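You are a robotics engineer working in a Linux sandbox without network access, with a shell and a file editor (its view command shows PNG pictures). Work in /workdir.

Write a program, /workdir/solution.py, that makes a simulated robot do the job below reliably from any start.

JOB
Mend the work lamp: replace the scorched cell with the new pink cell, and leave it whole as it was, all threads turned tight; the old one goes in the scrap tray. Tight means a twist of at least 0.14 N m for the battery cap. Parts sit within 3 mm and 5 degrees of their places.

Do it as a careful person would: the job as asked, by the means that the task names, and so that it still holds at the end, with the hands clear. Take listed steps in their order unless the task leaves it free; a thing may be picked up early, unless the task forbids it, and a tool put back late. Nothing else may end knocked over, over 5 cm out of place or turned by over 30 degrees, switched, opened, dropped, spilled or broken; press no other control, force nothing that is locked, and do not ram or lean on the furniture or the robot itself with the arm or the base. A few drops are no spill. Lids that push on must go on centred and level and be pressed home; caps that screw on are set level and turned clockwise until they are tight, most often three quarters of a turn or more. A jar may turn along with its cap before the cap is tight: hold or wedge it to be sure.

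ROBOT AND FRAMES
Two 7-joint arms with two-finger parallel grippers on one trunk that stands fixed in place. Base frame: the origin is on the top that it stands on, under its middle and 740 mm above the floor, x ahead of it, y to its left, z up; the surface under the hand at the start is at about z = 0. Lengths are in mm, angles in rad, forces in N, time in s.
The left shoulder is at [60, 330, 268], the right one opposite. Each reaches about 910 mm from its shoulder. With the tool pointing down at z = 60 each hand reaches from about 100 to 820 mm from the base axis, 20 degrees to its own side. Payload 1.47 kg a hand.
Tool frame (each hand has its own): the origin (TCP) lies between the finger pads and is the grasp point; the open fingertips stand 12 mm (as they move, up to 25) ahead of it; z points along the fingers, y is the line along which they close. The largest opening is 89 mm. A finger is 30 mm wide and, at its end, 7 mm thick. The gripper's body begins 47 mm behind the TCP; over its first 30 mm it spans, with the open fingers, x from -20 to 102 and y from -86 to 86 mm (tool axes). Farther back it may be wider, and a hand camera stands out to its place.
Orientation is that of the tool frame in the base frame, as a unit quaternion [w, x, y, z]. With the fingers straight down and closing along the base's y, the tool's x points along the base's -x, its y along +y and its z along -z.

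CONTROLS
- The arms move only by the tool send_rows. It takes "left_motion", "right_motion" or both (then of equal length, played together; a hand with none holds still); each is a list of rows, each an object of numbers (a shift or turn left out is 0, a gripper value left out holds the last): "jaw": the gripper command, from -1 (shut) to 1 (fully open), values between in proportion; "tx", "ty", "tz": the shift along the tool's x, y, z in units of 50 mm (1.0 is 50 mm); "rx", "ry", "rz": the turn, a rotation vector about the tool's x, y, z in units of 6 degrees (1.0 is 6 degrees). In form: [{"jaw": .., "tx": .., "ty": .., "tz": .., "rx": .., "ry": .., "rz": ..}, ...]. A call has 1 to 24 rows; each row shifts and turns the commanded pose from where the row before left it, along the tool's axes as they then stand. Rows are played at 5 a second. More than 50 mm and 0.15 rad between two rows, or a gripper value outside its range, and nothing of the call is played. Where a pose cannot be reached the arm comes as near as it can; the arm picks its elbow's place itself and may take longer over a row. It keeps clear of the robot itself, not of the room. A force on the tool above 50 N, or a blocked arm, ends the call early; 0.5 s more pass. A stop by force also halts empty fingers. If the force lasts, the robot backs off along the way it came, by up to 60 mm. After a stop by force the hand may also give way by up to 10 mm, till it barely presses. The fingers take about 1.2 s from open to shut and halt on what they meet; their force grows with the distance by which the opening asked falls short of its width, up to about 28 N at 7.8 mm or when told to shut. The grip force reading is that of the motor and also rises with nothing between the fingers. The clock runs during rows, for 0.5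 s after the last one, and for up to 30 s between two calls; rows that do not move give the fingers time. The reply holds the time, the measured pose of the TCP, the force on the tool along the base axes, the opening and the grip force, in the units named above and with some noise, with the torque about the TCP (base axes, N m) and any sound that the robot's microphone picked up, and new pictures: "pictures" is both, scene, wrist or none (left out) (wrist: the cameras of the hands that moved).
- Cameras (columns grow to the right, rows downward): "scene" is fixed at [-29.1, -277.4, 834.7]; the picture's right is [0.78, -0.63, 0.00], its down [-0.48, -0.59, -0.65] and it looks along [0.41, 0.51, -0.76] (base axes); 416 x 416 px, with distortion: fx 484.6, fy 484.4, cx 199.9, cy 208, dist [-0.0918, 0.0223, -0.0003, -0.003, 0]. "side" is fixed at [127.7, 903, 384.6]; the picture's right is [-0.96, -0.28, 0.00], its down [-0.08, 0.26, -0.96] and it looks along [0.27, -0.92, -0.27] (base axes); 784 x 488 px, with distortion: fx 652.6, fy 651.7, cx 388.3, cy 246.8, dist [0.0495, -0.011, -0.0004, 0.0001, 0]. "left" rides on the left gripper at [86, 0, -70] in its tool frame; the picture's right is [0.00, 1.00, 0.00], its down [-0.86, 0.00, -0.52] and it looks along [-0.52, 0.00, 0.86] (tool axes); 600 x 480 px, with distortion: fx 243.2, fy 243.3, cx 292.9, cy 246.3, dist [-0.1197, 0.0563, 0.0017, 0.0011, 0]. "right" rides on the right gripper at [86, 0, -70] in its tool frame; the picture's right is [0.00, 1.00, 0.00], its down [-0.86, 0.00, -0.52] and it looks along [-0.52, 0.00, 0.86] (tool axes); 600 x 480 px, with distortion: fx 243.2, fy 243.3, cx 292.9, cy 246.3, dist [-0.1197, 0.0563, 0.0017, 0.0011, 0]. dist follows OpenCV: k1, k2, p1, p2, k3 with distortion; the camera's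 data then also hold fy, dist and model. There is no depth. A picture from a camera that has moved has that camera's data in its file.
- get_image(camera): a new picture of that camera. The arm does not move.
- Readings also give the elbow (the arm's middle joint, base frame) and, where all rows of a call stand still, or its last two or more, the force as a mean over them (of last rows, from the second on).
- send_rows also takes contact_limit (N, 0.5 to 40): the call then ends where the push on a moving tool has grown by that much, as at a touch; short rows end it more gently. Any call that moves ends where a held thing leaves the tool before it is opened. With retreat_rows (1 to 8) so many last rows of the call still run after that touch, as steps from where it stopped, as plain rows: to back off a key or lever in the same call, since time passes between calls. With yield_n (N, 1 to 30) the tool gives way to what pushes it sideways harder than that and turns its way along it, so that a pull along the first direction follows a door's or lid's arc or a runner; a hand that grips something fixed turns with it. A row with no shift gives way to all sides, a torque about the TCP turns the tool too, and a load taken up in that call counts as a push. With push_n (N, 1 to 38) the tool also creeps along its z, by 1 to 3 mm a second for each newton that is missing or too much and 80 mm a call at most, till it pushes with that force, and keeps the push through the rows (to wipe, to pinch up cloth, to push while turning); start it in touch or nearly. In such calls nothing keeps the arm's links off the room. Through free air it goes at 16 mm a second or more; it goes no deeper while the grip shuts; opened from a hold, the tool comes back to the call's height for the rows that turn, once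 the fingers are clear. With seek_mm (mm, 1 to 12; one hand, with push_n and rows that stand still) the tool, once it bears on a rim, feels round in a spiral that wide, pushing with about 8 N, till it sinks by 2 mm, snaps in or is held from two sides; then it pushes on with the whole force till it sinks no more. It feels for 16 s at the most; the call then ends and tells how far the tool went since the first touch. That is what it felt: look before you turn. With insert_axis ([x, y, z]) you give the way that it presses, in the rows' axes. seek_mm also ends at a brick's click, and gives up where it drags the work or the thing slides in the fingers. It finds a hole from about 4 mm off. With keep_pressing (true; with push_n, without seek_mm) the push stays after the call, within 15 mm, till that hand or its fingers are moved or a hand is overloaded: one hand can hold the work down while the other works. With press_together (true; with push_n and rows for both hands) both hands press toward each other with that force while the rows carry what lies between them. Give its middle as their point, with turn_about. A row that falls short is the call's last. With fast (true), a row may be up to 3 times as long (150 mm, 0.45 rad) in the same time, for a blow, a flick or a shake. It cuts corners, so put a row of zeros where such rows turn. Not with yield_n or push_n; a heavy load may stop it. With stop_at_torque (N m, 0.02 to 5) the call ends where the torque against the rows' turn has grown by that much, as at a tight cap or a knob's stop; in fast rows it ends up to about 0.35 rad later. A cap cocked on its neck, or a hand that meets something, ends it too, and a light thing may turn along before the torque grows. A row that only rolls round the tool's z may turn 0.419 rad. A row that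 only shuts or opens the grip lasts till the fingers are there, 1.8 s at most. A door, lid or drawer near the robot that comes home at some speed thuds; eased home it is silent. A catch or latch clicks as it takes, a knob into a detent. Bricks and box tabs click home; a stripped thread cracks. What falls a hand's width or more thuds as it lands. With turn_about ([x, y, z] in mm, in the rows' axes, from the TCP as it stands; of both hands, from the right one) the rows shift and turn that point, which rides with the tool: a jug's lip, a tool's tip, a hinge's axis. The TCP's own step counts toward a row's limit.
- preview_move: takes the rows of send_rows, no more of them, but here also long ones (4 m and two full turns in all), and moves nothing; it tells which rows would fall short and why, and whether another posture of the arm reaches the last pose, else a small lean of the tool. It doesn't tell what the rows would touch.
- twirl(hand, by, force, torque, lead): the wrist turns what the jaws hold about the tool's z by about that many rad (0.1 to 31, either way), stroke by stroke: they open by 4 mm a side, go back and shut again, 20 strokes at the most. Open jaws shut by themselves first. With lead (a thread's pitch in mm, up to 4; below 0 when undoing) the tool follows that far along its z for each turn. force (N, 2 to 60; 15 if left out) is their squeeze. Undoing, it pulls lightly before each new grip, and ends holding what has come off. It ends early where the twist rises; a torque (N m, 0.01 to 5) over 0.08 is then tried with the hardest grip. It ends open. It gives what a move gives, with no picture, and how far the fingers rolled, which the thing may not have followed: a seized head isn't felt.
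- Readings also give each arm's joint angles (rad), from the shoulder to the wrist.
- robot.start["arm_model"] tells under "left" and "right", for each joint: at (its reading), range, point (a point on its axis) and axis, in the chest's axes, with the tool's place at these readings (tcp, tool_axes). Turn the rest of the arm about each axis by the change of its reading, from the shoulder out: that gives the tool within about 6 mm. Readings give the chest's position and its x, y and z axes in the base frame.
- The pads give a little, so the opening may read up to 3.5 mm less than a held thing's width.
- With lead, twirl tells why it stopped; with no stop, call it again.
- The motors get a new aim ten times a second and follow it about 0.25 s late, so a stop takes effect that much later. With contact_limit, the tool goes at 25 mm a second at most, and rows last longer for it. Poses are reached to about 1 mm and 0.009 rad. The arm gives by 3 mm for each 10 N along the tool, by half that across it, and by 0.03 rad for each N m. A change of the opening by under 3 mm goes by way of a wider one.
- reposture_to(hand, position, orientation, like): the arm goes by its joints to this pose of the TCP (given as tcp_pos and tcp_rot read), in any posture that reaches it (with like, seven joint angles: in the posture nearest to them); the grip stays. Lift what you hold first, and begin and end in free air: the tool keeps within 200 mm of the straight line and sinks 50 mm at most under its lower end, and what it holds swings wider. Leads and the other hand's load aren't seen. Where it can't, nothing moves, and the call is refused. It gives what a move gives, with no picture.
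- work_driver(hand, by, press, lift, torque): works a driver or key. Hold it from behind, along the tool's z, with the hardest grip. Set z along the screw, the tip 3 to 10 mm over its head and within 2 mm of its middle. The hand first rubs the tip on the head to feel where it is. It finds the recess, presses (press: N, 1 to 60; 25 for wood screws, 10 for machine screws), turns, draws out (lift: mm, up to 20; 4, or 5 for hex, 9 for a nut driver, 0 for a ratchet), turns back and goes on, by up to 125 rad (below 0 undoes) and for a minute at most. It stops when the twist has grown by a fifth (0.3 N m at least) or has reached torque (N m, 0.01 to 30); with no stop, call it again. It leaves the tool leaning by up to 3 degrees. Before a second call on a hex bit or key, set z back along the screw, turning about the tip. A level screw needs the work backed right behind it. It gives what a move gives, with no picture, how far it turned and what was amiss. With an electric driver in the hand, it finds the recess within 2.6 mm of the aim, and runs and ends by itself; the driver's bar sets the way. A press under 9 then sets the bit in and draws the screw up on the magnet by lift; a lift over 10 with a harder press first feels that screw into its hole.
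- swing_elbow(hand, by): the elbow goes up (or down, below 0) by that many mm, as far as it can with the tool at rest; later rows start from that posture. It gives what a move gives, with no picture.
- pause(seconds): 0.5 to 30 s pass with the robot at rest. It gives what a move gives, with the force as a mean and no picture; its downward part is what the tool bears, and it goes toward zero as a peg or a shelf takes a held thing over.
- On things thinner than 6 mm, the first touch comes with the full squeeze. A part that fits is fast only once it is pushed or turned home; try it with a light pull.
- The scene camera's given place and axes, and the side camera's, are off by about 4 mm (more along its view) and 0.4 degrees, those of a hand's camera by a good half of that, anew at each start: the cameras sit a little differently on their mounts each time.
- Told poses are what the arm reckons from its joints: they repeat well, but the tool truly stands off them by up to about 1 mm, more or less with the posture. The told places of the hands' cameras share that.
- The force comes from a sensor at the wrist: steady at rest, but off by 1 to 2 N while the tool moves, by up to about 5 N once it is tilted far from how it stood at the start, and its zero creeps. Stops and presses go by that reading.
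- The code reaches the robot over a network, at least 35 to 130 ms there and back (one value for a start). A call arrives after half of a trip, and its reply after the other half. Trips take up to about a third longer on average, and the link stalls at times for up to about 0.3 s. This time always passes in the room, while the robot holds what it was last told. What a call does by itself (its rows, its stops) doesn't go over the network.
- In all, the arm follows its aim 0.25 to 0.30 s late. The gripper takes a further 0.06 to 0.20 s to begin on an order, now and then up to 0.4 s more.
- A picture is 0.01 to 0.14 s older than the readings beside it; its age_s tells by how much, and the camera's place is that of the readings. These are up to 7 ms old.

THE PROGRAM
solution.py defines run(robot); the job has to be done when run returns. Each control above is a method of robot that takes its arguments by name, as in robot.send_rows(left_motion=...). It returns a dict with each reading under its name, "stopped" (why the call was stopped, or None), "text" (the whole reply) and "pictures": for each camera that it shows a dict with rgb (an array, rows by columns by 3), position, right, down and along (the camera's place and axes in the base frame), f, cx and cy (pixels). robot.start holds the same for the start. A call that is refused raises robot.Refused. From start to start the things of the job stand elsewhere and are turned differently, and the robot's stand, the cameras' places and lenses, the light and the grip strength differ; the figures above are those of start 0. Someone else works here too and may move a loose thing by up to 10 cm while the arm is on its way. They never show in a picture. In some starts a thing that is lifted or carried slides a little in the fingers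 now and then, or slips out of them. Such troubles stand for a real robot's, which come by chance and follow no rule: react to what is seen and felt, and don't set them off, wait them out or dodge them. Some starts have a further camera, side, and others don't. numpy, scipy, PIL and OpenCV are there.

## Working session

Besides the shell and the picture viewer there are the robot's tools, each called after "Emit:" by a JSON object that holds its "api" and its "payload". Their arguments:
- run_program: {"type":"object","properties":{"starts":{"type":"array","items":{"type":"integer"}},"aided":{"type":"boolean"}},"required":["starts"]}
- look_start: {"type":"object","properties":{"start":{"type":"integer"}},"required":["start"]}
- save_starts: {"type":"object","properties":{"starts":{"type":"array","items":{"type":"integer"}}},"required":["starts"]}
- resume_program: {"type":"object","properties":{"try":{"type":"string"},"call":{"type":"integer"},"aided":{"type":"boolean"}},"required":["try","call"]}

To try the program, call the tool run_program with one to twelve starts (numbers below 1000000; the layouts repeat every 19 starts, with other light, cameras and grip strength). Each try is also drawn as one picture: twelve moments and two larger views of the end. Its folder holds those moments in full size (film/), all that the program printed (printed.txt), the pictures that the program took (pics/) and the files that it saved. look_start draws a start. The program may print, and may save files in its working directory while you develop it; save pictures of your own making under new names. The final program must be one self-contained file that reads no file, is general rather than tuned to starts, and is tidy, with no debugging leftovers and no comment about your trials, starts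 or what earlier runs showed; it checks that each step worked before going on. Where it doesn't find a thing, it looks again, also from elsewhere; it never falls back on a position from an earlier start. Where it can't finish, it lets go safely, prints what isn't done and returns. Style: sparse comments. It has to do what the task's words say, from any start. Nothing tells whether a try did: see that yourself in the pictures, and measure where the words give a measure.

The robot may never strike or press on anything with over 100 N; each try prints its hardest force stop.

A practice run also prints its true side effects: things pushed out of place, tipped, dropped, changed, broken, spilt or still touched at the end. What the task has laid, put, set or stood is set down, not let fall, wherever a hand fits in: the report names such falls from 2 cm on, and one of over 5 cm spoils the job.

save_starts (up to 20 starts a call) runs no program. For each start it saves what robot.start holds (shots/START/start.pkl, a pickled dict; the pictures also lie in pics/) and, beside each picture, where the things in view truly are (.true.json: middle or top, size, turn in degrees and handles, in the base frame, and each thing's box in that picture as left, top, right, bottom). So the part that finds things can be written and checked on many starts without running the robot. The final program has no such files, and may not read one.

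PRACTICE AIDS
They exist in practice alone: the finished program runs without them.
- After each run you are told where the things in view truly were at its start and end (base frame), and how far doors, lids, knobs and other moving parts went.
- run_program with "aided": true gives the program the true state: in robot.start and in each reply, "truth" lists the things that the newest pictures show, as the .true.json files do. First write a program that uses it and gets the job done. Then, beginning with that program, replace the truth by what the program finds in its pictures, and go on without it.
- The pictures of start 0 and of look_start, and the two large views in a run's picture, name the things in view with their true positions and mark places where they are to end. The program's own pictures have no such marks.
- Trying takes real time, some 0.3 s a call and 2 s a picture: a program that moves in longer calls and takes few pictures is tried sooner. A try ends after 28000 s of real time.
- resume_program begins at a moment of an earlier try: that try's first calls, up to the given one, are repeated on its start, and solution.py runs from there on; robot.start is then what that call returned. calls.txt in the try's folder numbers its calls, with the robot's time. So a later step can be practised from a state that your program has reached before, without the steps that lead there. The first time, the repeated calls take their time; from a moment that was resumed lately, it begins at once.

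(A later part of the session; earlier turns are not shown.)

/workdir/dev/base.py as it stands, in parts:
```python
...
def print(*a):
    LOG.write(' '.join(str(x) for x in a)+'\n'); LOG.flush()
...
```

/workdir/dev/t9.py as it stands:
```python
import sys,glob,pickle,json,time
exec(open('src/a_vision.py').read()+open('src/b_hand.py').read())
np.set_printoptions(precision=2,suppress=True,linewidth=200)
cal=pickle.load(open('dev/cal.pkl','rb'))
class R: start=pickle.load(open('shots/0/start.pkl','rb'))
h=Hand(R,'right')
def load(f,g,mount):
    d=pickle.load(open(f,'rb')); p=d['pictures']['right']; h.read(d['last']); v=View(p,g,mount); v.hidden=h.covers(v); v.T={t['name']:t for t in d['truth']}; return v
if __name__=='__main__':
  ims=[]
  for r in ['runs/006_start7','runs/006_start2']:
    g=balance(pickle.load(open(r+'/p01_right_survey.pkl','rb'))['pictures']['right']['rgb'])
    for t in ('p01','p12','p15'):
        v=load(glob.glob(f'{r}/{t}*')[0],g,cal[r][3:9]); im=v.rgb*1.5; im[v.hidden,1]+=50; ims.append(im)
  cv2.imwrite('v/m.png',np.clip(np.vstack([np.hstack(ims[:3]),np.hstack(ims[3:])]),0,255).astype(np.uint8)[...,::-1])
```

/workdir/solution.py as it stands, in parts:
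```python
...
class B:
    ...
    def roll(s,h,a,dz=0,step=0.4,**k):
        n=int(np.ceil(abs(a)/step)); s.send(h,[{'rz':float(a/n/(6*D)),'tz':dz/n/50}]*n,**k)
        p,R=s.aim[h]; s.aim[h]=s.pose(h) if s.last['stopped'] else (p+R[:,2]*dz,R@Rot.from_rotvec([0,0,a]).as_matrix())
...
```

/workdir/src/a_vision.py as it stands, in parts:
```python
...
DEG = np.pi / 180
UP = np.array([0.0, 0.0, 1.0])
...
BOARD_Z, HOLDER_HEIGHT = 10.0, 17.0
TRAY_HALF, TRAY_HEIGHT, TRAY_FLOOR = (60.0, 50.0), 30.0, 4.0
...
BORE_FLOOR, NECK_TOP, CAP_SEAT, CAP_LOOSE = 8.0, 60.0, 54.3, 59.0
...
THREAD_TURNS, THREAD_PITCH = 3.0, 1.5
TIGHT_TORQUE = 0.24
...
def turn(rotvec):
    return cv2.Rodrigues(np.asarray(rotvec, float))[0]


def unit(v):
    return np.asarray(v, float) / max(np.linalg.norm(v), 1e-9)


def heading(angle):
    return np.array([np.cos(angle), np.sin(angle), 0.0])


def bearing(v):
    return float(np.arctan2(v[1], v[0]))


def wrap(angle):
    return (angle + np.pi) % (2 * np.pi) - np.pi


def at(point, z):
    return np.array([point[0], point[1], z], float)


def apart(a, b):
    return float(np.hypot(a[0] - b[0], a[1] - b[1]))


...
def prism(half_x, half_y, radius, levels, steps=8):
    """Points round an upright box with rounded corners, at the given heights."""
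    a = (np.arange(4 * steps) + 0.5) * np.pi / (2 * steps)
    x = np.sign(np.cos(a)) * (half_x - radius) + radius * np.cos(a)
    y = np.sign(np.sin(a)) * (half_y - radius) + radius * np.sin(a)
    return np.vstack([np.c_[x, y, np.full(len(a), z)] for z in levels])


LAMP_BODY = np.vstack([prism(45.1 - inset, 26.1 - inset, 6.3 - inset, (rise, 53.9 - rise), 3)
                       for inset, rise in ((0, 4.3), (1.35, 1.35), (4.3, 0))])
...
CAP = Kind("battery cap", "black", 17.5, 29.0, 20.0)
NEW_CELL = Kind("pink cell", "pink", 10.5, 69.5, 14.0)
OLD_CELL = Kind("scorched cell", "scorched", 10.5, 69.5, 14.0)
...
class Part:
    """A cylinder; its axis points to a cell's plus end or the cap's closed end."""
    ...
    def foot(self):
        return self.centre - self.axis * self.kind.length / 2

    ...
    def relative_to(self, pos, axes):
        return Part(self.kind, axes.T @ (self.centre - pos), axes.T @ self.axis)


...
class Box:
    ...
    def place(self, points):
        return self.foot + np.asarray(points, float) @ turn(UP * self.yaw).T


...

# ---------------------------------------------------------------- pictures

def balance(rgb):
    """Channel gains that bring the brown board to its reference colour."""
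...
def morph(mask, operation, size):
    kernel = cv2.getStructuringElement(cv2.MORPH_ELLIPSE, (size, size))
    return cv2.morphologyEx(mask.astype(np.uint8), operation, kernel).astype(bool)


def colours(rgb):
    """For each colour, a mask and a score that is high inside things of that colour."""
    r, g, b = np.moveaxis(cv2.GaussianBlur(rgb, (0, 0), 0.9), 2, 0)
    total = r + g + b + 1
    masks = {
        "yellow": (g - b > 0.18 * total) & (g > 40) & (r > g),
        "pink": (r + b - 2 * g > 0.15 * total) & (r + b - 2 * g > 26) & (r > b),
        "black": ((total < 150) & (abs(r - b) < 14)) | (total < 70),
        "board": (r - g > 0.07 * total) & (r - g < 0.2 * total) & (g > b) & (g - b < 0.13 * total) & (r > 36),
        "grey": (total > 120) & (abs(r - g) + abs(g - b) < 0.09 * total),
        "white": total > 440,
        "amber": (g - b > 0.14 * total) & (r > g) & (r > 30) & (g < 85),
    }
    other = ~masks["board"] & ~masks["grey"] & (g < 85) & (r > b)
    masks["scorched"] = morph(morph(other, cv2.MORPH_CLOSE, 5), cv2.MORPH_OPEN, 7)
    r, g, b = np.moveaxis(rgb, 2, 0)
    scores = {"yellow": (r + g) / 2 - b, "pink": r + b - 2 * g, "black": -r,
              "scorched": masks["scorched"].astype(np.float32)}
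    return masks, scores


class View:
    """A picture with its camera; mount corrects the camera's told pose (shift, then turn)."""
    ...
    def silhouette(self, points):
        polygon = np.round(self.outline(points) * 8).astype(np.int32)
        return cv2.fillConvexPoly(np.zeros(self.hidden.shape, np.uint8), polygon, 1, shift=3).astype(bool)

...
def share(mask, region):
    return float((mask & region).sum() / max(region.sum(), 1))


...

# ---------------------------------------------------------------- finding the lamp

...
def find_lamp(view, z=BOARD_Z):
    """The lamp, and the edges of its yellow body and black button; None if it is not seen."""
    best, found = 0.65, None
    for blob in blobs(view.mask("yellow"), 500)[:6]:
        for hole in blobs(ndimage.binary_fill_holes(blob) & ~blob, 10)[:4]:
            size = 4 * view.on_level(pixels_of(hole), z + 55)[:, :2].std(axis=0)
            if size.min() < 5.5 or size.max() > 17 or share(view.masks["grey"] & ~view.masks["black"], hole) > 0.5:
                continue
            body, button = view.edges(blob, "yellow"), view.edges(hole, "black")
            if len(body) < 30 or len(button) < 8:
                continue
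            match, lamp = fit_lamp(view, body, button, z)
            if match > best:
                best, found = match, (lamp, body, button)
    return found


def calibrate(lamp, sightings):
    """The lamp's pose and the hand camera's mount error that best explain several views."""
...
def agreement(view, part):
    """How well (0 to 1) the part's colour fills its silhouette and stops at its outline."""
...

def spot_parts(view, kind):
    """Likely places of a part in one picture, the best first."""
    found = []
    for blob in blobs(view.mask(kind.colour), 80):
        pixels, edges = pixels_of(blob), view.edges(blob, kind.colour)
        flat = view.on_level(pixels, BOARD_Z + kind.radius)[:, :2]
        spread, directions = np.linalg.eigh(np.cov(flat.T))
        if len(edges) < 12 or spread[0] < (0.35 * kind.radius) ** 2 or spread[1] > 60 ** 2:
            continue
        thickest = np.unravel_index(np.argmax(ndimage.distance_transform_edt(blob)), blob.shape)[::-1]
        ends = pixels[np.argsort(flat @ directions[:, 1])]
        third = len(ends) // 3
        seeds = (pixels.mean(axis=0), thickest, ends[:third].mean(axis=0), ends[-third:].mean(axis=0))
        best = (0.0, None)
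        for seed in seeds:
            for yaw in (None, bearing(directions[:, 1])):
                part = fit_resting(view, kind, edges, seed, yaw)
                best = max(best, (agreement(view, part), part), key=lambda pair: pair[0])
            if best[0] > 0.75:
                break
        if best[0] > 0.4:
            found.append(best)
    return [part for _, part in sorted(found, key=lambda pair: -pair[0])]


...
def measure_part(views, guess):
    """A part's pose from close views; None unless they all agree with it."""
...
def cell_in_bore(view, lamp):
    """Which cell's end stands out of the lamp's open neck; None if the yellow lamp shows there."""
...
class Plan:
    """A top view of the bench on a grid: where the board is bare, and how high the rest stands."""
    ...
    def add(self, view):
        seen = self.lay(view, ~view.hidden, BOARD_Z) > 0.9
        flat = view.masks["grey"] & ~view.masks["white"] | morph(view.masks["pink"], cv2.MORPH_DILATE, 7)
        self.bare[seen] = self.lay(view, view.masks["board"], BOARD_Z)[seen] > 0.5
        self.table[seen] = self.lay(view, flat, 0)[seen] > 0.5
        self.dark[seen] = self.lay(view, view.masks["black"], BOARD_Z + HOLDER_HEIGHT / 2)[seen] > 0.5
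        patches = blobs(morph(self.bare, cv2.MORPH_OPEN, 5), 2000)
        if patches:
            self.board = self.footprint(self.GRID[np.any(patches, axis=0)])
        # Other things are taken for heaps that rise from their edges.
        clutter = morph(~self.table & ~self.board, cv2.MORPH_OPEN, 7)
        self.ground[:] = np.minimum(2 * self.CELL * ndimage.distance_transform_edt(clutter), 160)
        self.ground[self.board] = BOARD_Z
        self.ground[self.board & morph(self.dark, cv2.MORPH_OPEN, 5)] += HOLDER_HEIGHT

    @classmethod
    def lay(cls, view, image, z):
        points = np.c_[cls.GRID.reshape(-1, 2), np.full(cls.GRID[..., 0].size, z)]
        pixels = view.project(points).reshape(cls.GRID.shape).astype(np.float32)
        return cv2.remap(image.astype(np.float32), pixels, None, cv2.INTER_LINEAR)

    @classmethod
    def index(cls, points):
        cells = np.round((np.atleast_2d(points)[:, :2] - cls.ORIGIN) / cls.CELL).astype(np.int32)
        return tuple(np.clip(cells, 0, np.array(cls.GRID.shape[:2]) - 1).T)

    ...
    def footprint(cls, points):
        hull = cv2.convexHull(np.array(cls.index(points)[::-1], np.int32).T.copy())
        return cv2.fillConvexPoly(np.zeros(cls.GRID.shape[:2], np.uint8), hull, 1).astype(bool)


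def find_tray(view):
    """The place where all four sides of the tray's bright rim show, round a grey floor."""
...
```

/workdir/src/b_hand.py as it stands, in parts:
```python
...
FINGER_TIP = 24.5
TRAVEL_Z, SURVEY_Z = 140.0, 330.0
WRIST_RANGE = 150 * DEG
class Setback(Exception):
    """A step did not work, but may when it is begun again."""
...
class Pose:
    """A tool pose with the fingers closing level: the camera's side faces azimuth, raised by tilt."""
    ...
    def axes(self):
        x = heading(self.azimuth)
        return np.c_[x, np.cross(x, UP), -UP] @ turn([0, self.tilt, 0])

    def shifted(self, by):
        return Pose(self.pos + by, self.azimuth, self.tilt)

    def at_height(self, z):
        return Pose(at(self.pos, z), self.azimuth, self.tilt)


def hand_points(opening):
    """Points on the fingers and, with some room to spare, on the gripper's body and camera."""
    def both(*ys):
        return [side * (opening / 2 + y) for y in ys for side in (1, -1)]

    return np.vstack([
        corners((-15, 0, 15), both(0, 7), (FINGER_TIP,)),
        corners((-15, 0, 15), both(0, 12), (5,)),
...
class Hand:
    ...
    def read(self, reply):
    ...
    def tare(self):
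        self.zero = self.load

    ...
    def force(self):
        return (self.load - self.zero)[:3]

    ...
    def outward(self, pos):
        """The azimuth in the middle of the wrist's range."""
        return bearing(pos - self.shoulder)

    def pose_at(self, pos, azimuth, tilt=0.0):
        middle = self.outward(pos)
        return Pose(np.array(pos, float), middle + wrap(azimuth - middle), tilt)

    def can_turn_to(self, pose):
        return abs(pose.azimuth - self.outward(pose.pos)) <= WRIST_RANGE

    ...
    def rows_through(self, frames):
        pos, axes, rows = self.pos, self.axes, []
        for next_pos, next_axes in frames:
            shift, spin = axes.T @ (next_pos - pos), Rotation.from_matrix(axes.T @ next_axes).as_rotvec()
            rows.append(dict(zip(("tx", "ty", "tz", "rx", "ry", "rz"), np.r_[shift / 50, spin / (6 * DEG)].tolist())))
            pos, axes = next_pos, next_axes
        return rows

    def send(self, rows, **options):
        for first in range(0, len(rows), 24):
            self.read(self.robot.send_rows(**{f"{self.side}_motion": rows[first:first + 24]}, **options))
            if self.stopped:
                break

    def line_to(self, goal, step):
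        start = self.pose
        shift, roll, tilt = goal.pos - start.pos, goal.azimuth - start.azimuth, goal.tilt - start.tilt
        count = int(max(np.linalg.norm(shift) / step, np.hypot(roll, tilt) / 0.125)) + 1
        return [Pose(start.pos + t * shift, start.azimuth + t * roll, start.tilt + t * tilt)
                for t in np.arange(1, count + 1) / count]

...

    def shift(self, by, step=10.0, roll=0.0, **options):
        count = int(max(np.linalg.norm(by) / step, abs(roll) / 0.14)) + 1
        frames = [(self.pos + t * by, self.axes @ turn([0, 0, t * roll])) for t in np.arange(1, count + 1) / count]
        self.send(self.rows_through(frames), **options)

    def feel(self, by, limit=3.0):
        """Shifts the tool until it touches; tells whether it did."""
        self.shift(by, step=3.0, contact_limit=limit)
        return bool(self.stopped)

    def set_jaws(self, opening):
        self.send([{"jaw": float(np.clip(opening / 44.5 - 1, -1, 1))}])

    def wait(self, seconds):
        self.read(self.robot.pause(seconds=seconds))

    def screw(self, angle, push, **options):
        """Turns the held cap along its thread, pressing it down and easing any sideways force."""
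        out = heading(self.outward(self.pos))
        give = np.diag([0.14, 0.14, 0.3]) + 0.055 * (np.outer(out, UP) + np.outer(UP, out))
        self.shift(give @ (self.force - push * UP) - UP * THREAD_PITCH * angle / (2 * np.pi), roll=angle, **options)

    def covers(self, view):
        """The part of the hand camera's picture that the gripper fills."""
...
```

View /workdir/v/m.png

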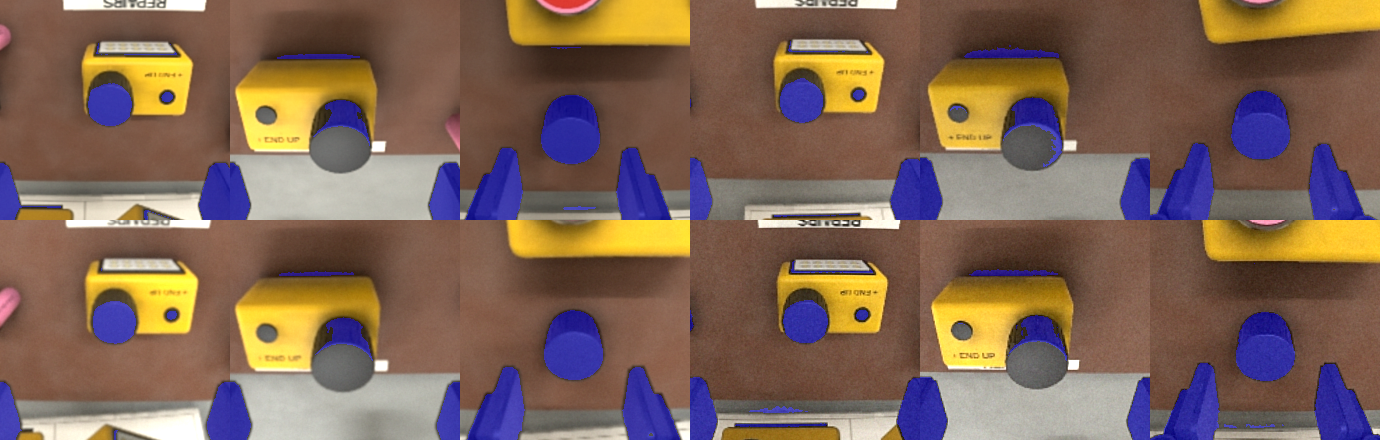

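```bash
cd /workdir && python - <<'E'
s=open('src/a_vision.py').read()
s=s.replace('''"black": ((total < 150) & (abs(r - b) < 14)) | (total < 70),''','''"black": ((total < 165) & (g > 0.82 * r) & (np.maximum(g, b) < r + 10)) | (total < 70),''')
s=s.replace(''' or share(view.masks["grey"] & ~view.masks["black"], hole) > 0.5:''',':')
open('src/a_vision.py','w').write(s)
E
cat > src/c_job.py <<'E'


# ---------------------------------------------------------------- looking and handling

class Worker:
    """The right hand, with what it knows of the bench."""

    def __init__(self, robot):
        self.robot, self.hand = robot, Hand(robot, "right")
        self.gains, self.mount = balance(robot.start["pictures"]["right"]["rgb"]), np.zeros(6)
        self.plan = Plan()
        self.lamp = self.tray = self.held = None
        self.parts = {}

    @property
    def carried(self):
        return self.held.carried(self.hand.pos, self.hand.axes)

    def heights(self, without=None):
        solids = [part.points for kind, part in self.parts.items() if kind is not without]
        if self.lamp:
            solids += [self.lamp.place(LAMP_BODY), self.lamp.neck(0) + prism(14, 14, 14, (NECK_TOP,))]
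        if self.tray:
            rim = self.tray.place(prism(*TRAY_HALF, 0, (TRAY_HEIGHT,), 1))
            solids += [rim[[i - 1, i]] for i in range(4)]
        heights = self.plan.ground.copy()
        if without in self.parts:
            own = morph(Plan.footprint(self.parts[without].points), cv2.MORPH_DILATE, 1 if without is NEW_CELL else 15)
            heights[own] = BOARD_Z * self.plan.board[own]
        for solid in solids:
            heights = np.maximum(heights, Plan.footprint(solid) * np.float32(solid[:, 2].max()))
        return cv2.dilate(heights, np.ones((3, 3)))

    def shortfalls(self, poses, opening, without=None):
        """By how much each pose would have to rise for the hand and its load to be clear."""
        points = hand_points(opening)
        if self.held:
            points = np.vstack([points, self.held.points, self.held.centre + (self.held.points - self.held.centre) / 2])
        heights = self.heights(without)
        places = (pose.pos + points @ pose.axes.T for pose in poses)
        return np.array([np.max(heights[Plan.index(place)] - place[:, 2]) for place in places])

    def travel(self, goal):
        """Goes up, across above everything on the way, and down to the goal."""
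        hand = self.hand
        path = [hand.pose] + hand.line_to(goal, 6.0)
        needed = np.array([pose.pos[2] for pose in path]) + self.shortfalls(path, hand.width) + 8
        needed = ndimage.maximum_filter1d(needed, 7)
        if not self.held:
            needed = np.maximum(needed + 10, TRAVEL_Z)
        needed[[0, -1]] = np.maximum(needed[[0, -1]], [hand.pos[2], goal.pos[2]])
        levels = np.minimum(np.maximum.accumulate(needed), np.maximum.accumulate(needed[::-1])[::-1])
        hand.pass_through([pose.at_height(z) for pose, z in zip(path, levels)] + [goal], 18.0 if self.held else 35.0)

    def above(self, point, z):
        """A pose with the camera on the robot's side, where the lights do not glare."""
        return Pose(at(point, z), min(np.pi, self.hand.outward(point) + WRIST_RANGE - 10 * DEG))

    def look(self, pose=None):
        if pose:
            self.travel(pose)
        view = View(self.robot.get_image(camera="right")["pictures"]["right"], self.gains, self.mount)
        view.hidden = self.hand.covers(view)
        return view

    def look_past_load(self, pose=None):
        view = self.look(pose)
        if self.held:
            view.hidden |= morph(view.silhouette(self.carried.points), cv2.MORPH_DILATE, 9)
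        return view

    def surveys(self, around):
        """Views from high up: first over the given point, then from places round it."""
        for dx, dy in ((0, 0), (-40, -150), (-40, 150), (-130, 0), (40, 0), (-40, -300), (-40, 300)):
            spot = np.clip(around[:2] + [dx, dy], [220, -480], [370, 300])
            view = self.look_past_load(self.above(at(spot, 0), SURVEY_Z))
            for part in self.parts.values():
                if part.kind is CAP and agreement(view, part) > 0.5:
                    view.known_cap = view.silhouette(part.points)
            self.plan.add(view)
            yield view

    def search_lamp(self):
        for view in self.surveys(self.lamp.foot if self.lamp else self.hand.pos):
            found = find_lamp(view)
            if found:
                self.lamp = found[0]
                return
        raise Setback("the lamp is not in sight")

    def look_at_lamp(self):
        """Updates the lamp's pose from a close view."""
        for turned in (0, 40 * DEG, 80 * DEG):
            pose = self.above(self.lamp.neck(0), TRAVEL_Z)
            pose.azimuth -= turned
            view = self.look(pose.shifted(-30 * heading(pose.azimuth)))
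            found = find_lamp(view)
            if found:
                moved, self.lamp = apart(found[0].neck(0), self.lamp.neck(0)), found[0]
                if moved < 15:
                    return view
            else:
                self.search_lamp()
        raise Setback("the lamp cannot be measured")

    def inspect(self, guess):
        pose = self.above(guess.centre, max(TRAVEL_Z, guess.high + 62))
        views = [self.look(Pose(pose.pos, pose.azimuth - 75 * DEG)), self.look(pose)]
        part = measure_part(views, guess)
        if part:
            self.parts[part.kind] = part
        return part

    def locate(self, kind):
        """Measures a part where it was last seen, or else searches the bench for it."""
        last = self.parts.get(kind)
        part = last and self.inspect(last)
        if part:
            return part
        self.parts.pop(kind, None)
        tried = []
        for view in self.surveys(last.centre if last else self.lamp.foot):
            for guess in spot_parts(view, kind, self.plan):
                if sum(apart(guess.centre, spot) < 20 for spot in tried) < 2:
                    tried.append(guess.centre)
                    part = self.inspect(guess)
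                    if part:
                        return part
        raise Setback(f"the {kind.name} is not in sight")

    def check_grip(self, kind):
        if not -3.5 < self.hand.width - 2 * kind.radius < 2.5:
            raise Setback(f"the {kind.name} is not between the fingers")

    def grip(self, part, pose, opening):
        """Closes in on a part along the fingers, after a last look, and grips it."""
        hand, way = self.hand, pose.axes[:, 2]
        lead = FINGER_TIP + 15 - np.min((part.points - pose.pos) @ way)
        hand.set_jaws(opening)
        view = self.look(pose.shifted(-lead * way))
        in_lamp = part.kind is not CAP and apart(part.centre, self.lamp.neck(0)) < 3
        if not (cell_in_bore(view, self.lamp) is part.kind if in_lamp else agreement(view, part) > 0.4):
            raise Setback(f"the {part.kind.name} is no longer where it was")
        hand.shift(pose.pos - (lead - 8) * way - hand.pos)
        if hand.feel(pose.pos - hand.pos) and np.linalg.norm(pose.pos - hand.pos) > 4:
            hand.shift(-20 * way)
            raise Setback(f"the fingers met something on their way to the {part.kind.name}")
        hand.tare()
        hand.set_jaws(0)
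        self.check_grip(part.kind)
        self.held = part.relative_to(hand.pos, hand.axes)
        self.held.centre[1] = 0
        self.held.axis = unit(self.held.axis * [1, 0, 1])
        self.parts.pop(part.kind, None)

    def take(self, part):
        """Grips a part from straight above, at the turn of the hand that leaves it most room."""
        kind, hand = part.kind, self.hand
        usual = self.above(part.centre, 0).azimuth
        if abs(part.axis[2]) > np.cos(5 * DEG):
            opening, azimuths = 2 * kind.radius + 18, usual - np.arange(0, 360, 30) * DEG
        else:
            opening, azimuths = 2 * kind.radius + 10, bearing(part.axis) + np.array([0, np.pi])
        if part.stands:
            spots = [at(part.centre + part.axis * np.sign(part.axis[2]) * (kind.length - kind.grip_depth) / 2,
                        part.high - kind.grip_depth)]
        else:
            spots = [part.centre + part.axis * kind.length * t - 7.5 * UP for t in (0, 0.2, -0.2, 0.4, -0.4)]
        poses = [hand.pose_at(spot + FINGER_TIP * UP, azimuth) for spot in spots
                 for azimuth in sorted(azimuths, key=lambda a: abs(wrap(a - usual)))]
        poses = [pose for pose in poses if hand.can_turn_to(pose)]
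        self.grip(part, poses[np.argmin(np.maximum(self.shortfalls(poses, opening, kind), 0))], opening)

    def holding_at(self, centre, azimuth, standing=True):
        """The pose that holds the load upright (or level) with its centre at the given point."""
        x, _, z = self.held.axis
        tilt = np.arctan2(-x, z) if standing else np.arctan2(z, x)
        pose = self.hand.pose_at(centre, azimuth, wrap(2 * tilt) / 2)
        return pose.shifted(-pose.axes @ self.held.centre)

    def release(self):
        hand, part = self.hand, self.carried
        hand.set_jaws(2 * part.kind.radius + 14)
        self.held, self.parts[part.kind] = None, part
        way = hand.axes[:, 2]
        hand.shift(way * min(np.min((part.points - hand.pos) @ way) - FINGER_TIP - 12, -10))

    def set_down(self, pose):
        """Carries the load to where it should come to rest, and lowers it until it does."""
        kind = self.held.kind
        self.travel(pose.shifted(15 * UP))
        self.check_grip(kind)
        self.hand.feel(-35 * UP)
        self.check_grip(kind)
        self.release()

    def free_place(self, poses_at, opening):
        """The nearest bare spot on the board and the azimuth at which the given poses are clear."""
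        free = self.plan.bare & (self.heights() <= BOARD_Z)
        room = ndimage.distance_transform_edt(free)[::5, ::5] * Plan.CELL
        spots = Plan.GRID[::5, ::5]
        cost = np.linalg.norm(spots - self.hand.pos[:2], axis=2) - 6 * np.minimum(room, 55)
        for spot in spots[room > 25][np.argsort(cost[room > 25])][:150]:
            usual = self.above(at(spot, 0), 0).azimuth
            for azimuth in usual - np.arange(0, 300, 45) * DEG:
                poses = poses_at(at(spot, BOARD_Z), azimuth)
                if all(map(self.hand.can_turn_to, poses)) and self.shortfalls(poses, opening).max() < 1:
                    return poses
        raise Setback("there is no free place on the board")

    def park(self):
        kind, standing = self.held.kind, self.carried.stands
        rise = UP * (kind.length / 2 if standing else kind.radius)
        poses = self.free_place(lambda spot, azimuth: [self.holding_at(spot + rise, azimuth, standing)],
                                2 * kind.radius + 24)
        self.set_down(poses[0])

    def let_go(self):
        """Sets down whatever is still held and lifts the open hand clear."""
        hand = self.hand
        hand.wait(1.0)
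        if self.held and hand.width < 12:
            self.parts[self.held.kind], self.held = self.carried, None
        if self.held:
            part = self.carried
            if apart(part.centre, self.lamp.neck(0)) < 6 and part.low < self.lamp.neck(NECK_TOP)[2]:
                hand.feel(-NECK_TOP * UP, 6.0)
                self.release()
            else:
                self.park()
        hand.set_jaws(max(hand.width + 10, 45))
        hand.shift(UP * max(TRAVEL_Z - hand.pos[2], 0), step=25)


# ---------------------------------------------------------------- the job

class Mender(Worker):
    """Each step looks first, returns True where it finds its work done, and else does some of it."""

    def __init__(self, robot):
        super().__init__(robot)
        self.unscrewed = 0.0
        self.tight = False

    def clear_left_hand(self):
        left = Hand(self.robot, "left")
        left.move(Pose(left.shoulder + [190, 230, 90], left.pose.azimuth))
        return True

    def study_lamp(self):
        """Finds the lamp, and from views all round it the hand camera's mount error."""
        view = self.look()
        self.plan.add(view)
        found = find_lamp(view)
        self.lamp = found[0] if found else self.lamp
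        self.search_lamp()
        sightings = []
        for degrees, z in ((135, 200), (135, 140), (45, 140), (-45, 140), (-135, 140), (-45, 200), (45, 200)):
            azimuth = self.hand.outward(self.lamp.foot) + degrees * DEG
            view = self.look(Pose(at(self.lamp.neck(0), z) - 20 * heading(azimuth), azimuth))
            found = find_lamp(view)
            if found:
                self.lamp = found[0]
                sightings.append((view, *found[1:]))
        if len(sightings) < 4:
            raise Setback("the lamp shows in too few views")
        lamp, mount, misfit = calibrate(self.lamp, sightings)
        if misfit > 1.0:
            raise Setback("the views of the lamp do not agree")
        self.lamp, self.mount = lamp, mount
        self.parts[CAP] = self.cap_on_neck(CAP_SEAT)
        return True

    def study_bench(self):
        for view in self.surveys(self.lamp.foot):
            self.tray = find_tray(view) or self.tray
            for guess in spot_parts(view, NEW_CELL, self.plan)[:1]:
                self.parts[NEW_CELL] = guess
            if self.tray and NEW_CELL in self.parts:
                return True
        raise Setback(f"the {'pink cell' if self.tray else 'scrap tray'} is not in sight")

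    def cap_on_neck(self, height):
        return Part(CAP, self.lamp.neck(height + CAP.length / 2), UP)

    def wind_up(self, direction):
        """The azimuth from which the wrist has a whole stroke, clockwise for direction 1."""
        return self.hand.outward(self.lamp.neck(0)) + direction * STROKE / 2

    def grip_cap(self, cap, direction):
        pose = Pose(at(cap.centre, cap.high - CAP.grip_depth + FINGER_TIP), self.wind_up(direction))
        self.grip(cap, pose, 2 * CAP.radius + 18)

    def regrip_cap(self, direction):
        hand = self.hand
        hand.screw(0, 0)
        pose = Pose(hand.pos, self.wind_up(direction))
        hand.set_jaws(2 * CAP.radius + 14)
        hand.move(pose.shifted(3 * UP))
        hand.move(pose)
        hand.tare()
        hand.set_jaws(0)
        self.check_grip(CAP)

    def remove_cap(self):
        hand = self.hand
        view = self.look_at_lamp()
        cap = self.cap_on_neck(min(CAP_SEAT + THREAD_PITCH * self.unscrewed / (2 * np.pi), CAP_LOOSE))
        if self.unscrewed and agreement(view, cap) < 0.4:
            return True
        self.grip_cap(cap, -1)
        for _ in range(12):
            # Pressing down keeps the lamp from turning with the cap.
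            breaking = self.unscrewed < np.pi / 2
            hand.screw(0, 11 if breaking else 4)
            turns = [(4, 11), (8, 11), (13, 11), (20, 9)] if breaking else [(45, 4)]
            for degrees, push in turns + [(45, 4)] * 5:
                hand.screw(-degrees * DEG, push)
                self.unscrewed += degrees * DEG
                if self.unscrewed > (THREAD_TURNS + 0.3) * 2 * np.pi and self.cap_lifts():
                    self.park()
                    return False
            self.regrip_cap(-1)
        raise Setback("the cap does not come off")

    def cap_lifts(self):
        hand = self.hand
        hand.screw(0, 0)
        hand.shift(3 * UP, step=1.0)
        self.check_grip(CAP)
        if hand.force[2] > -1.2:
            return True
        hand.shift(-3 * UP, step=1.0)
        return False

    def in_tray(self, part):
        offsets = (part.points - self.tray.foot) @ turn(UP * self.tray.yaw)
        return np.all(np.abs(offsets[:, :2]) < np.add(TRAY_HALF, 3)) and part.low < BOARD_Z + TRAY_FLOOR + 12

    def scrap_old_cell(self):
        if cell_in_bore(self.look_at_lamp(), self.lamp) is OLD_CELL:
            cell = Part(OLD_CELL, self.lamp.neck(BORE_FLOOR + OLD_CELL.length / 2), UP)
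        else:
            cell = self.locate(OLD_CELL)
            self.tray = find_tray(self.look()) or self.tray
            if self.in_tray(cell):
                return True
        self.take(cell)
        rise = TRAY_FLOOR + (OLD_CELL.length / 2 if cell.stands else OLD_CELL.radius)
        for _ in range(3):
            pose = self.holding_at(self.tray.place([0, 0, rise]), self.above(self.tray.foot, 0).azimuth, cell.stands)
            tray = find_tray(self.look_past_load(pose.at_height(TRAVEL_Z)))
            if tray and apart(tray.foot, self.tray.foot) < 8:
                self.set_down(pose)
                return False
            self.tray = tray or next(filter(None, map(find_tray, self.surveys(self.tray.foot))), self.tray)
        raise Setback("the scrap tray is not in sight")

    def bring_over_neck(self):
        """Carries the load over the lamp, looks where both are, and lines them up."""
        kind = self.held.kind
        for _ in range(3):
            neck = self.lamp.neck(NECK_TOP)
            pose = self.holding_at(neck + UP * (kind.length / 2 + 10), self.above(neck, 0).azimuth)
            found = find_lamp(self.look_past_load(pose.at_height(max(pose.pos[2], TRAVEL_Z + 15))))
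            self.check_grip(kind)
            if not found:
                self.search_lamp()
                continue
            self.lamp = found[0]
            if apart(neck, self.lamp.neck(0)) < 3:
                return
        raise Setback("the lamp cannot be measured")

    def line_up(self, point):
        """Short steps of like length, each from the measured pose, leave the least error."""
        for height in (8, 5.5, 3):
            self.hand.shift(point + height * UP - self.carried.foot)

    def fit_new_cell(self):
        hand = self.hand
        inside = cell_in_bore(self.look_at_lamp(), self.lamp)
        if inside is NEW_CELL:
            self.parts[NEW_CELL] = Part(NEW_CELL, self.lamp.neck(BORE_FLOOR + NEW_CELL.length / 2), UP)
            return True
        self.take(self.upright(NEW_CELL))
        self.bring_over_neck()
        mouth = self.lamp.neck(NECK_TOP)
        for radius, degrees in TAPS:
            self.line_up(mouth + radius * heading(hand.pose.azimuth + degrees * DEG))
            hand.feel(-16 * UP, 2.5)
            self.check_grip(NEW_CELL)
            if self.carried.foot[2] < mouth[2] - 8:
                hand.feel(-50 * UP, 6.0)
                if self.carried.foot[2] > self.lamp.neck(BORE_FLOOR + 12)[2]:
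                    raise Setback("the pink cell sticks in the bore")
                self.release()
                return False
        raise Setback("the pink cell does not find the bore")

    def upright(self, kind):
        return self.locate(kind)

    def place_cap(self):
        self.look_at_lamp()
        cap = self.upright(CAP)
        seat = self.lamp.neck(CAP_LOOSE)
        if apart(cap.centre, seat) < 1.5 and cap.low < seat[2] + 3 and cap.axis[2] > np.cos(5 * DEG):
            return True
        self.take(cap)
        self.bring_over_neck()
        self.line_up(self.lamp.neck(BORE_FLOOR + NEW_CELL.length))
        self.hand.feel(-32 * UP)
        self.check_grip(CAP)
        self.release()
        return False

    def tighten_cap(self):
        hand = self.hand
        if self.tight:
            self.look_at_lamp()
            cap = self.locate(CAP)
            return apart(cap.centre, self.lamp.neck(0)) < 2 and cap.low < self.lamp.neck(CAP_SEAT + 2.2)[2]
        self.grip_cap(self.cap_on_neck(CAP_LOOSE), 1)
        for _ in range(7):
            hand.screw(0, 6)
            while hand.pose.azimuth > self.wind_up(-1) + 4 * DEG:
                twist = hand.twist
                if twist > TIGHT_TORQUE:
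                    self.tight = True
                    self.release()
                    return False
                if twist > 0.08 or hand.stopped:
                    hand.screw(4 * DEG, 8 + 20 * twist)
                else:
                    hand.screw(min(45 * DEG, hand.pose.azimuth - self.wind_up(-1)), 7, stop_at_torque=0.07)
            self.regrip_cap(1)
        raise Setback("the cap does not get tight")

    def attempt(self, step):
        for _ in range(8):
            try:
                if step():
                    return True
            except (Setback, self.robot.Refused) as trouble:
                print(f"Setback: {trouble}")
                self.let_go()
        return False


STROKE = 270 * DEG
TAPS = [(0, 0)] + [(1.3, d) for d in (0, 180, 60, 240, 120, 300)] + [(2.6, d) for d in (0, 180, 30, 210, 330, 150, 90, 270)]


def run(robot):
    mender = Mender(robot)
    steps = [("moving the left hand aside", mender.clear_left_hand),
             ("finding the lamp", mender.study_lamp),
             ("finding the tray and the pink cell", mender.study_bench),
             ("taking the battery cap off", mender.remove_cap),
             ("putting the scorched cell in the scrap tray", mender.scrap_old_cell),
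             ("putting the pink cell in the lamp", mender.fit_new_cell),
             ("putting the cap back on", mender.place_cap),
             ("screwing the cap tight", mender.tighten_cap)]
    for number, (_, step) in enumerate(steps):
        if not mender.attempt(step):
            print("Not done: " + "; ".join(name for name, _ in steps[number:]))
            return
    print("The lamp is mended.")
E
python - <<'E'
s=open('/workdir/src/b_hand.py').read()
i=s.index('    def line_to'); j=s.index('    def shift(')
s=s[:i]+'''    def line_to(self, goal, step, start=None):
        start = start or self.pose
        count = int(start.rows_to(goal, step)) + 1
        return [start.toward(goal, t) for t in np.arange(1, count + 1) / count]

    def pass_through(self, path, step):
        """Moves evenly through the poses, step mm a row at the most."""
        path = [self.pose] + path
        marks = np.cumsum([0] + [a.rows_to(b, step) + 1e-6 for a, b in zip(path, path[1:])])
        values = np.array([[*pose.pos, pose.azimuth, pose.tilt] for pose in path])
        stops = np.linspace(0, marks[-1], int(marks[-1]) + 2)[1:]
        poses = [Pose(v[:3], v[3], v[4]) for v in np.array([np.interp(stops, marks, column) for column in values.T]).T]
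        self.send(self.rows_through((pose.pos, pose.axes) for pose in poses))
        if self.stopped or np.linalg.norm(self.pos - poses[-1].pos) > 10:
            raise Setback(self.stopped or "a pose is out of reach")

    def move(self, goal):
        self.pass_through([goal], 35.0)

'''+s[j:]
s=s.replace('''        return Pose(at(self.pos, z), self.azimuth, self.tilt)
''','''        return Pose(at(self.pos, z), self.azimuth, self.tilt)

    def toward(self, other, t):
        return Pose(self.pos + t * (other.pos - self.pos), self.azimuth + t * (other.azimuth - self.azimuth),
                    self.tilt + t * (other.tilt - self.tilt))

    def rows_to(self, other, step):
        angle = np.hypot(other.azimuth - self.azimuth, other.tilt - self.tilt)
        return max(np.linalg.norm(other.pos - self.pos) / step, angle / 0.125)
''')
open('/workdir/src/b_hand.py','w').write(s)
E
```

```text
(no output)
```

```bash
cd /workdir && python - <<'E'
s=open('src/c_job.py').read()
s=s.replace('''            for part in self.parts.values():
                if part.kind is CAP and agreement(view, part) > 0.5:
                    view.known_cap = view.silhouette(part.points)
''','')
s=s.replace('''        hand.pass_through([pose.at_height(z) for pose, z in zip(path, levels)] + [goal], 18.0 if self.held else 35.0)
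''','''        across = [pose.at_height(z) for pose, z in zip(path, levels)]
        for leg in (across[:1], across, [goal]):
            if hand.pose.rows_to(leg[-1], 10) > 0.15:
                hand.pass_through(leg, 18.0 if self.held else 35.0)
''')
s=s.replace('''    def grip(self, part, pose, opening):
        """Closes in on a part along the fingers, after a last look, and grips it."""''','''    def grip(self, part, pose, opening):
        """Closes in on a part along the fingers and grips it."""''')
s=s.replace('''        view = self.look(pose.shifted(-lead * way))
        in_lamp = part.kind is not CAP and apart(part.centre, self.lamp.neck(0)) < 3
        if not (cell_in_bore(view, self.lamp) is part.kind if in_lamp else agreement(view, part) > 0.4):
''','''        self.travel(pose.shifted(-lead * way))
        if apart(part.centre, self.lamp.neck(0)) > 6 and agreement(self.look(), part) < 0.4:
''')
s=s.replace('''        if pose:
            self.travel(pose)
''','''        if pose:
            self.travel(pose.shifted(UP * max(self.shortfalls([pose], self.hand.width)[0] + 6, 0)))
''')
s=s.replace('''        self.parts[CAP] = self.cap_on_neck(CAP_SEAT)
''','''        self.parts = {CAP: self.cap_on_neck(CAP_SEAT), OLD_CELL: self.cell_in_lamp(OLD_CELL)}
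''')
s=s.replace('''    def wind_up(''','''    def cell_in_lamp(self, kind):
        return Part(kind, self.lamp.neck(BORE_FLOOR + kind.length / 2), UP)

    def wind_up(''')
s=s.replace("Part(OLD_CELL, self.lamp.neck(BORE_FLOOR + OLD_CELL.length / 2), UP)","self.cell_in_lamp(OLD_CELL)").replace("Part(NEW_CELL, self.lamp.neck(BORE_FLOOR + NEW_CELL.length / 2), UP)","self.cell_in_lamp(NEW_CELL)")
s=s.replace('''    def upright(self, kind):
        return self.locate(kind)

''','')
s=s.replace('''    def let_go(self):''','''    def tipping_poses(self, part, azimuth):
        """Where to grip a part, and where to set it down a quarter turn nearer to upright."""
        now, then = (part.kind.length / 2, part.kind.radius)[::1 if part.stands else -1]
        up, back = max(28.5 - now, now - 10), max(31 - then, then - 10)
        first = self.hand.pose_at(part.centre + up * UP - back * heading(azimuth), azimuth, 55 * DEG)
        second = part.centre + (then - now + back) * UP + up * heading(azimuth)
        return [first, Pose(second, first.azimuth, -35 * DEG)]

    def upright(self, kind):
        """Finds a part and, where it lies or is upside down, stands it the right way up."""
        opening = 2 * kind.radius + 18
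        for _ in range(5):
            part = self.locate(kind)
            if part.stands and part.axis[2] > 0:
                return part
            azimuths = np.arange(180, -180, -45) * DEG if part.stands else [bearing(-part.axis)]
            choices = (self.tipping_poses(part, azimuth) for azimuth in azimuths)
            poses = next((poses for poses in choices if self.workable(poses, opening, kind)), None)
            if poses:
                self.grip(part, poses[0], opening)
                self.set_down(self.holding_at(self.held.carried(poses[1].pos, poses[1].axes).centre,
                                              poses[1].azimuth, not part.stands))
            else:
                self.take(part)
                self.park(then_tip=True)
        raise Setback(f"the {kind.name} cannot be stood up")

    def let_go(self):''')
i=s.index('    def free_place'); j=s.index('    def tipping_poses')
s=s[:i]+'''    def workable(self, poses, opening, without=None):
        return all(map(self.hand.can_turn_to, poses)) and self.shortfalls(poses, opening, without).max() < 1

    def park(self, then_tip=False):
        """Sets the load down on a near, bare spot of the board that leaves the hand room."""
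        kind, standing = self.held.kind, self.carried.stands
        room = ndimage.distance_transform_edt(self.plan.bare & (self.heights() <= BOARD_Z))[::5, ::5] * Plan.CELL
        spots = Plan.GRID[::5, ::5]
        cost = np.linalg.norm(spots - self.hand.pos[:2], axis=2) - 6 * np.minimum(room, 55)
        for spot in spots[room > 25][np.argsort(cost[room > 25])][:100]:
            centre = at(spot, BOARD_Z + (kind.length / 2 if standing else kind.radius))
            for azimuth in self.above(centre, 0).azimuth - np.arange(0, 300, 30) * DEG:
                poses = [self.holding_at(centre, azimuth, standing)]
                if then_tip:
                    part = self.held.carried(poses[0].pos, poses[0].axes)
                    poses += self.tipping_poses(part, azimuth if standing else bearing(-part.axis))
                if self.workable(poses, 2 * kind.radius + 28):
                    self.set_down(poses[0])
                    return
        raise Setback("there is no free place on the board")

'''+s[j:]
open('src/c_job.py','w').write(s)

s=open('src/a_vision.py').read()
s=s.replace('def spot_parts(view, kind):','def spot_parts(view, kind, plan):')
s=s.replace('''        thickest = np''','''        if not plan.is_open(flat.mean(axis=0)):
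            continue
        thickest = np''')
s=s.replace('''        clutter = morph(~self.table & ~self.board, cv2.MORPH_OPEN, 7)
        self.ground[:] = np.minimum(2 * self.CELL * ndimage.distance_transform_edt(clutter), 160)
''','''        clutter = morph(~morph(self.table, cv2.MORPH_OPEN, 5) & ~self.board, cv2.MORPH_OPEN, 9)
        self.ground[:] = np.minimum(2 * self.CELL * ndimage.distance_transform_edt(clutter), 280)
''')
s=s.replace('''    @classmethod
    def lay(''','''    def is_open(self, point):
        """Whether a point is on the board, or near it and not deep among other things."""
        cell = self.index(point)
        return self.ground[cell] < 50 and ndimage.distance_transform_edt(~self.board)[cell] * self.CELL < 220

    @classmethod
    def lay(''')
s=s.replace('"white": total > 440','"white": total > 420')
open('src/a_vision.py','w').write(s)
E
cat > dev/wrap.py <<'E'


# ================= dev wrapper
import pickle, sys, time, traceback
np.set_printoptions(precision=2, suppress=True, linewidth=220)
_LOG = open('log.txt', 'w')
def _log(*a):
    _LOG.write(' '.join(str(x) for x in a) + '\n'); _LOG.flush()
def _chain():
    return '>'.join(f.name for f in traceback.extract_stack()[:-2] if f.filename.endswith('solution.py') and f.name not in ('run', 'attempt', 'send', 'call', 'g', '<module>'))
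def _fmt(x):
    if isinstance(x, Part): return f'<{x.kind.name} c{x.centre} a{x.axis} low {x.low:.1f}>'
    if isinstance(x, Lamp): return f'<neck{x.neck(0)} {x.yaw / DEG:.1f}>'
    if isinstance(x, Box): return f'<box{x.foot} {x.yaw / DEG:.1f}>'
    if isinstance(x, Kind): return x.name
    if isinstance(x, (tuple, list)): return '[' + ' '.join(_fmt(y) for y in x) + ']'
    if isinstance(x, np.ndarray) and x.size > 12: return f'#{len(x)}'
    return str(x)
def _spy(name):
    f = globals()[name]
    def g(*a, **k):
        t = time.process_time(); r = f(*a, **k); _log('      =', name, _fmt(r), '%.1fs' % (time.process_time() - t)); return r
    globals()[name] = g
for _n in ('find_lamp', 'calibrate', 'measure_part', 'spot_parts', 'find_tray', 'cell_in_bore', 'fit_held'): _spy(_n)
_print = print
def print(*a):
    _print(*[str(x)[:150] for x in a]); _log('PRINT', *a)
class _Proxy:
    def __init__(s, robot):
        s._r = robot; s.start = robot.start; s.Refused = robot.Refused; s._n = 0; s._f = open('replies.pkl', 'wb'); s._save('start', {}, robot.start)
    def _save(s, name, k, rep):
        rep = dict(rep)
        rep['pictures'] = {c: dict(p, rgb=cv2.imencode('.png', np.asarray(p['rgb']))[1]) for c, p in (rep.get('pictures') or {}).items()}
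        pickle.dump((name, k, rep), s._f); s._f.flush()
    def __getattr__(s, name):
        def call(**k):
            _HOOK(s, name, k)
            try: rep = getattr(s._r, name)(**k)
            except s.Refused as e:
                _log('REFUSED', name, e); raise
            s._n += 1; s._save(name, k, rep)
            o = {a: b for a, b in k.items() if not a.endswith('motion')}
            if 'right_tcp_pos' in rep:
                R = Rotation.from_quat(np.roll(rep['right_tcp_rot'], -1)).as_matrix()
                _log(s._n, rep['time_s'], _chain(), o or '', rep['right_tcp_pos'], 'az %.1f t %.1f' % (wrap(bearing(R[:, 1]) + np.pi / 2) / DEG, np.arcsin(R[2, 0]) / DEG), 'F', rep['right_contact_force'], 'T', rep['right_torque'], 'w', rep['right_gripper_width'], ('STOP ' + rep['stopped'][:90]) if rep['stopped'] else '',
                     *[l[:120] for l in rep['text'].split('\n') if not l.startswith(('left', 'right', 'chest', 'time_s', 'stopped', 'head'))])
            else:
                _log(s._n, name, _chain(), rep['text'][:300] if name != 'get_image' else '')
                for t in rep.get('truth') or []:
                    if t['name'] in ('work lamp', 'battery cap', 'scorched cell', 'pink cell'): _log('      T', t['name'], t['centre'], t['yaw'], t['tilt'])
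            return rep
        return call
def _HOOK(proxy, name, k): pass
_run = run
def run(robot):
    _run(_Proxy(robot))
E
cat > build.sh <<'E'
#!/bin/bash
cd /workdir
if [ "$1" = final ]; then cat src/*.py > solution.py; else cat src/*.py dev/wrap.py $@ > solution.py; fi
python -c "import ast;ast.parse(open('solution.py').read())"; wc -l solution.py
E
chmod +x build.sh; ./build.sh
cat > dev/t12.py <<'E'
__name__='x'; exec(open('dev/t9.py').read())
np.set_printoptions(precision=0,suppress=True,linewidth=250)
ims=[]
for s in range(19):
    d=pickle.load(open(f'shots/{s}/start.pkl','rb')); h.read(d); p=d['pictures']['right']; v=View(p,balance(p['rgb'])); v.hidden=h.covers(v)
    pl=Plan(); pl.add(v)
    ims.append(cv2.resize(cv2.applyColorMap(np.clip(np.sqrt(pl.ground)*15,0,255).astype(np.uint8),cv2.COLORMAP_JET)[:380,50:600],None,fx=.6,fy=.6))
    print(s,bool(find_lamp(v)),bool(find_tray(v)),*[[(q.centre[:2],round(agreement(v,q),2)) for q in spot_parts(v,k,pl)] for k in (NEW_CELL,CAP,OLD_CELL)])
ims.append(ims[-1]*0)
cv2.imwrite('v/m.png',np.vstack([np.hstack(ims[i:i+5]) for i in range(0,20,5)]))
E
python dev/t12.py | sed 's/array//g; s/[(),]//g'
```

```text
1266 solution.py
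0 True True [[ 420. -102.] 0.9] [[324.  97.] 0.92 [339. -81.] 0.58] [[343.  84.] 0.55]
1 True True [[ 371. -212.] 0.88] [[328.  -6.] 0.87 [ 351. -176.] 0.57 [395. 325.] 0.47] [[318. -18.] 0.58]
2 True False [] [[645. 118.] 0.75 [316.  14.] 0.74 [ 340. -174.] 0.51] [[342. -39.] 0.48]
3 True True [[ 407. -200.] 0.88] [[327.  48.] 0.9 [663. 303.] 0.85 [ 351. -125.] 0.53 [402. 382.] 0.47] [[344.  31.] 0.59]
4 True True [[ 322. -165.] 0.86] [[331.  52.] 0.88 [ 339. -124.] 0.58] [[347.  34.] 0.58]
5 True True [[ 259. -174.] 0.76] [[327.  -2.] 0.91 [396. 333.] 0.59 [ 349. -175.] 0.57] [[316. -16.] 0.58]
6 True True [[281. -92.] 0.88] [[274.  31.] 1.0 [569.  29.] 0.74 [ 288. -134.] 0.65 [199. 376.] 0.54] [[286.   5.] 0.53]
7 True True [[ 383. -158.] 0.9] [[333.  -7.] 0.92 [ 344. -179.] 0.77] [[347. -16.] 0.57]
8 True True [[ 363. -179.] 0.89] [[325.  46.] 0.9 [ 337. -124.] 0.62] [[329.  33.] 0.53]
9 True True [[ 229. -134.] 0.84] [[261.  98.] 0.88 [286. -74.] 0.53 [303. 325.] 0.4] [[287.  82.] 0.47]
10 True True [[ 320. -137.] 0.82] [[331.  35.] 1.0 [645.  65.] 0.86 [ 352. -129.] 0.72 [279. 368.] 0.5] [[335.  29.] 0.42]
11 True True [[ 375. -241.] 0.86] [[328.  40.] 0.91 [699. -99.] 0.6 [ 341. -128.] 0.58] [[339.   3.] 0.51]
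12 True True [[ 308. -210.] 0.89] [[322.  96.] 0.93 [406. 425.] 0.78 [339. -77.] 0.54 [308. 301.] 0.42] [[341.  79.] 0.57]
13 True True [[ 287. -190.] 0.85] [[332. -61.] 0.94 [ 351. -228.] 0.67] [[337. -94.] 0.59]
14 True True [[ 299. -155.] 0.86] [[333.  -5.] 0.85 [624. 195.] 0.79 [ 353. -175.] 0.6 [339. 326.] 0.46] [[340. -42.] 0.5]
15 True True [[ 301. -102.] 0.68] [[325.  98.] 0.94 [631. 102.] 0.71 [353. -73.] 0.53] [[345.  82.] 0.52]
16 False False [] [[533.  82.] 0.69 [ 308. -124.] 0.45] [[292.  32.] 0.52]
17 True True [[394. -36.] 0.89] [[327.  98.] 0.9 [340. -84.] 0.49] [[346.  79.] 0.59]
18 True True [[ 259. -155.] 0.81] [[326.  41.] 0.91 [643. 228.] 0.84 [ 349. -132.] 0.52] [[318.  30.] 0.64]
```

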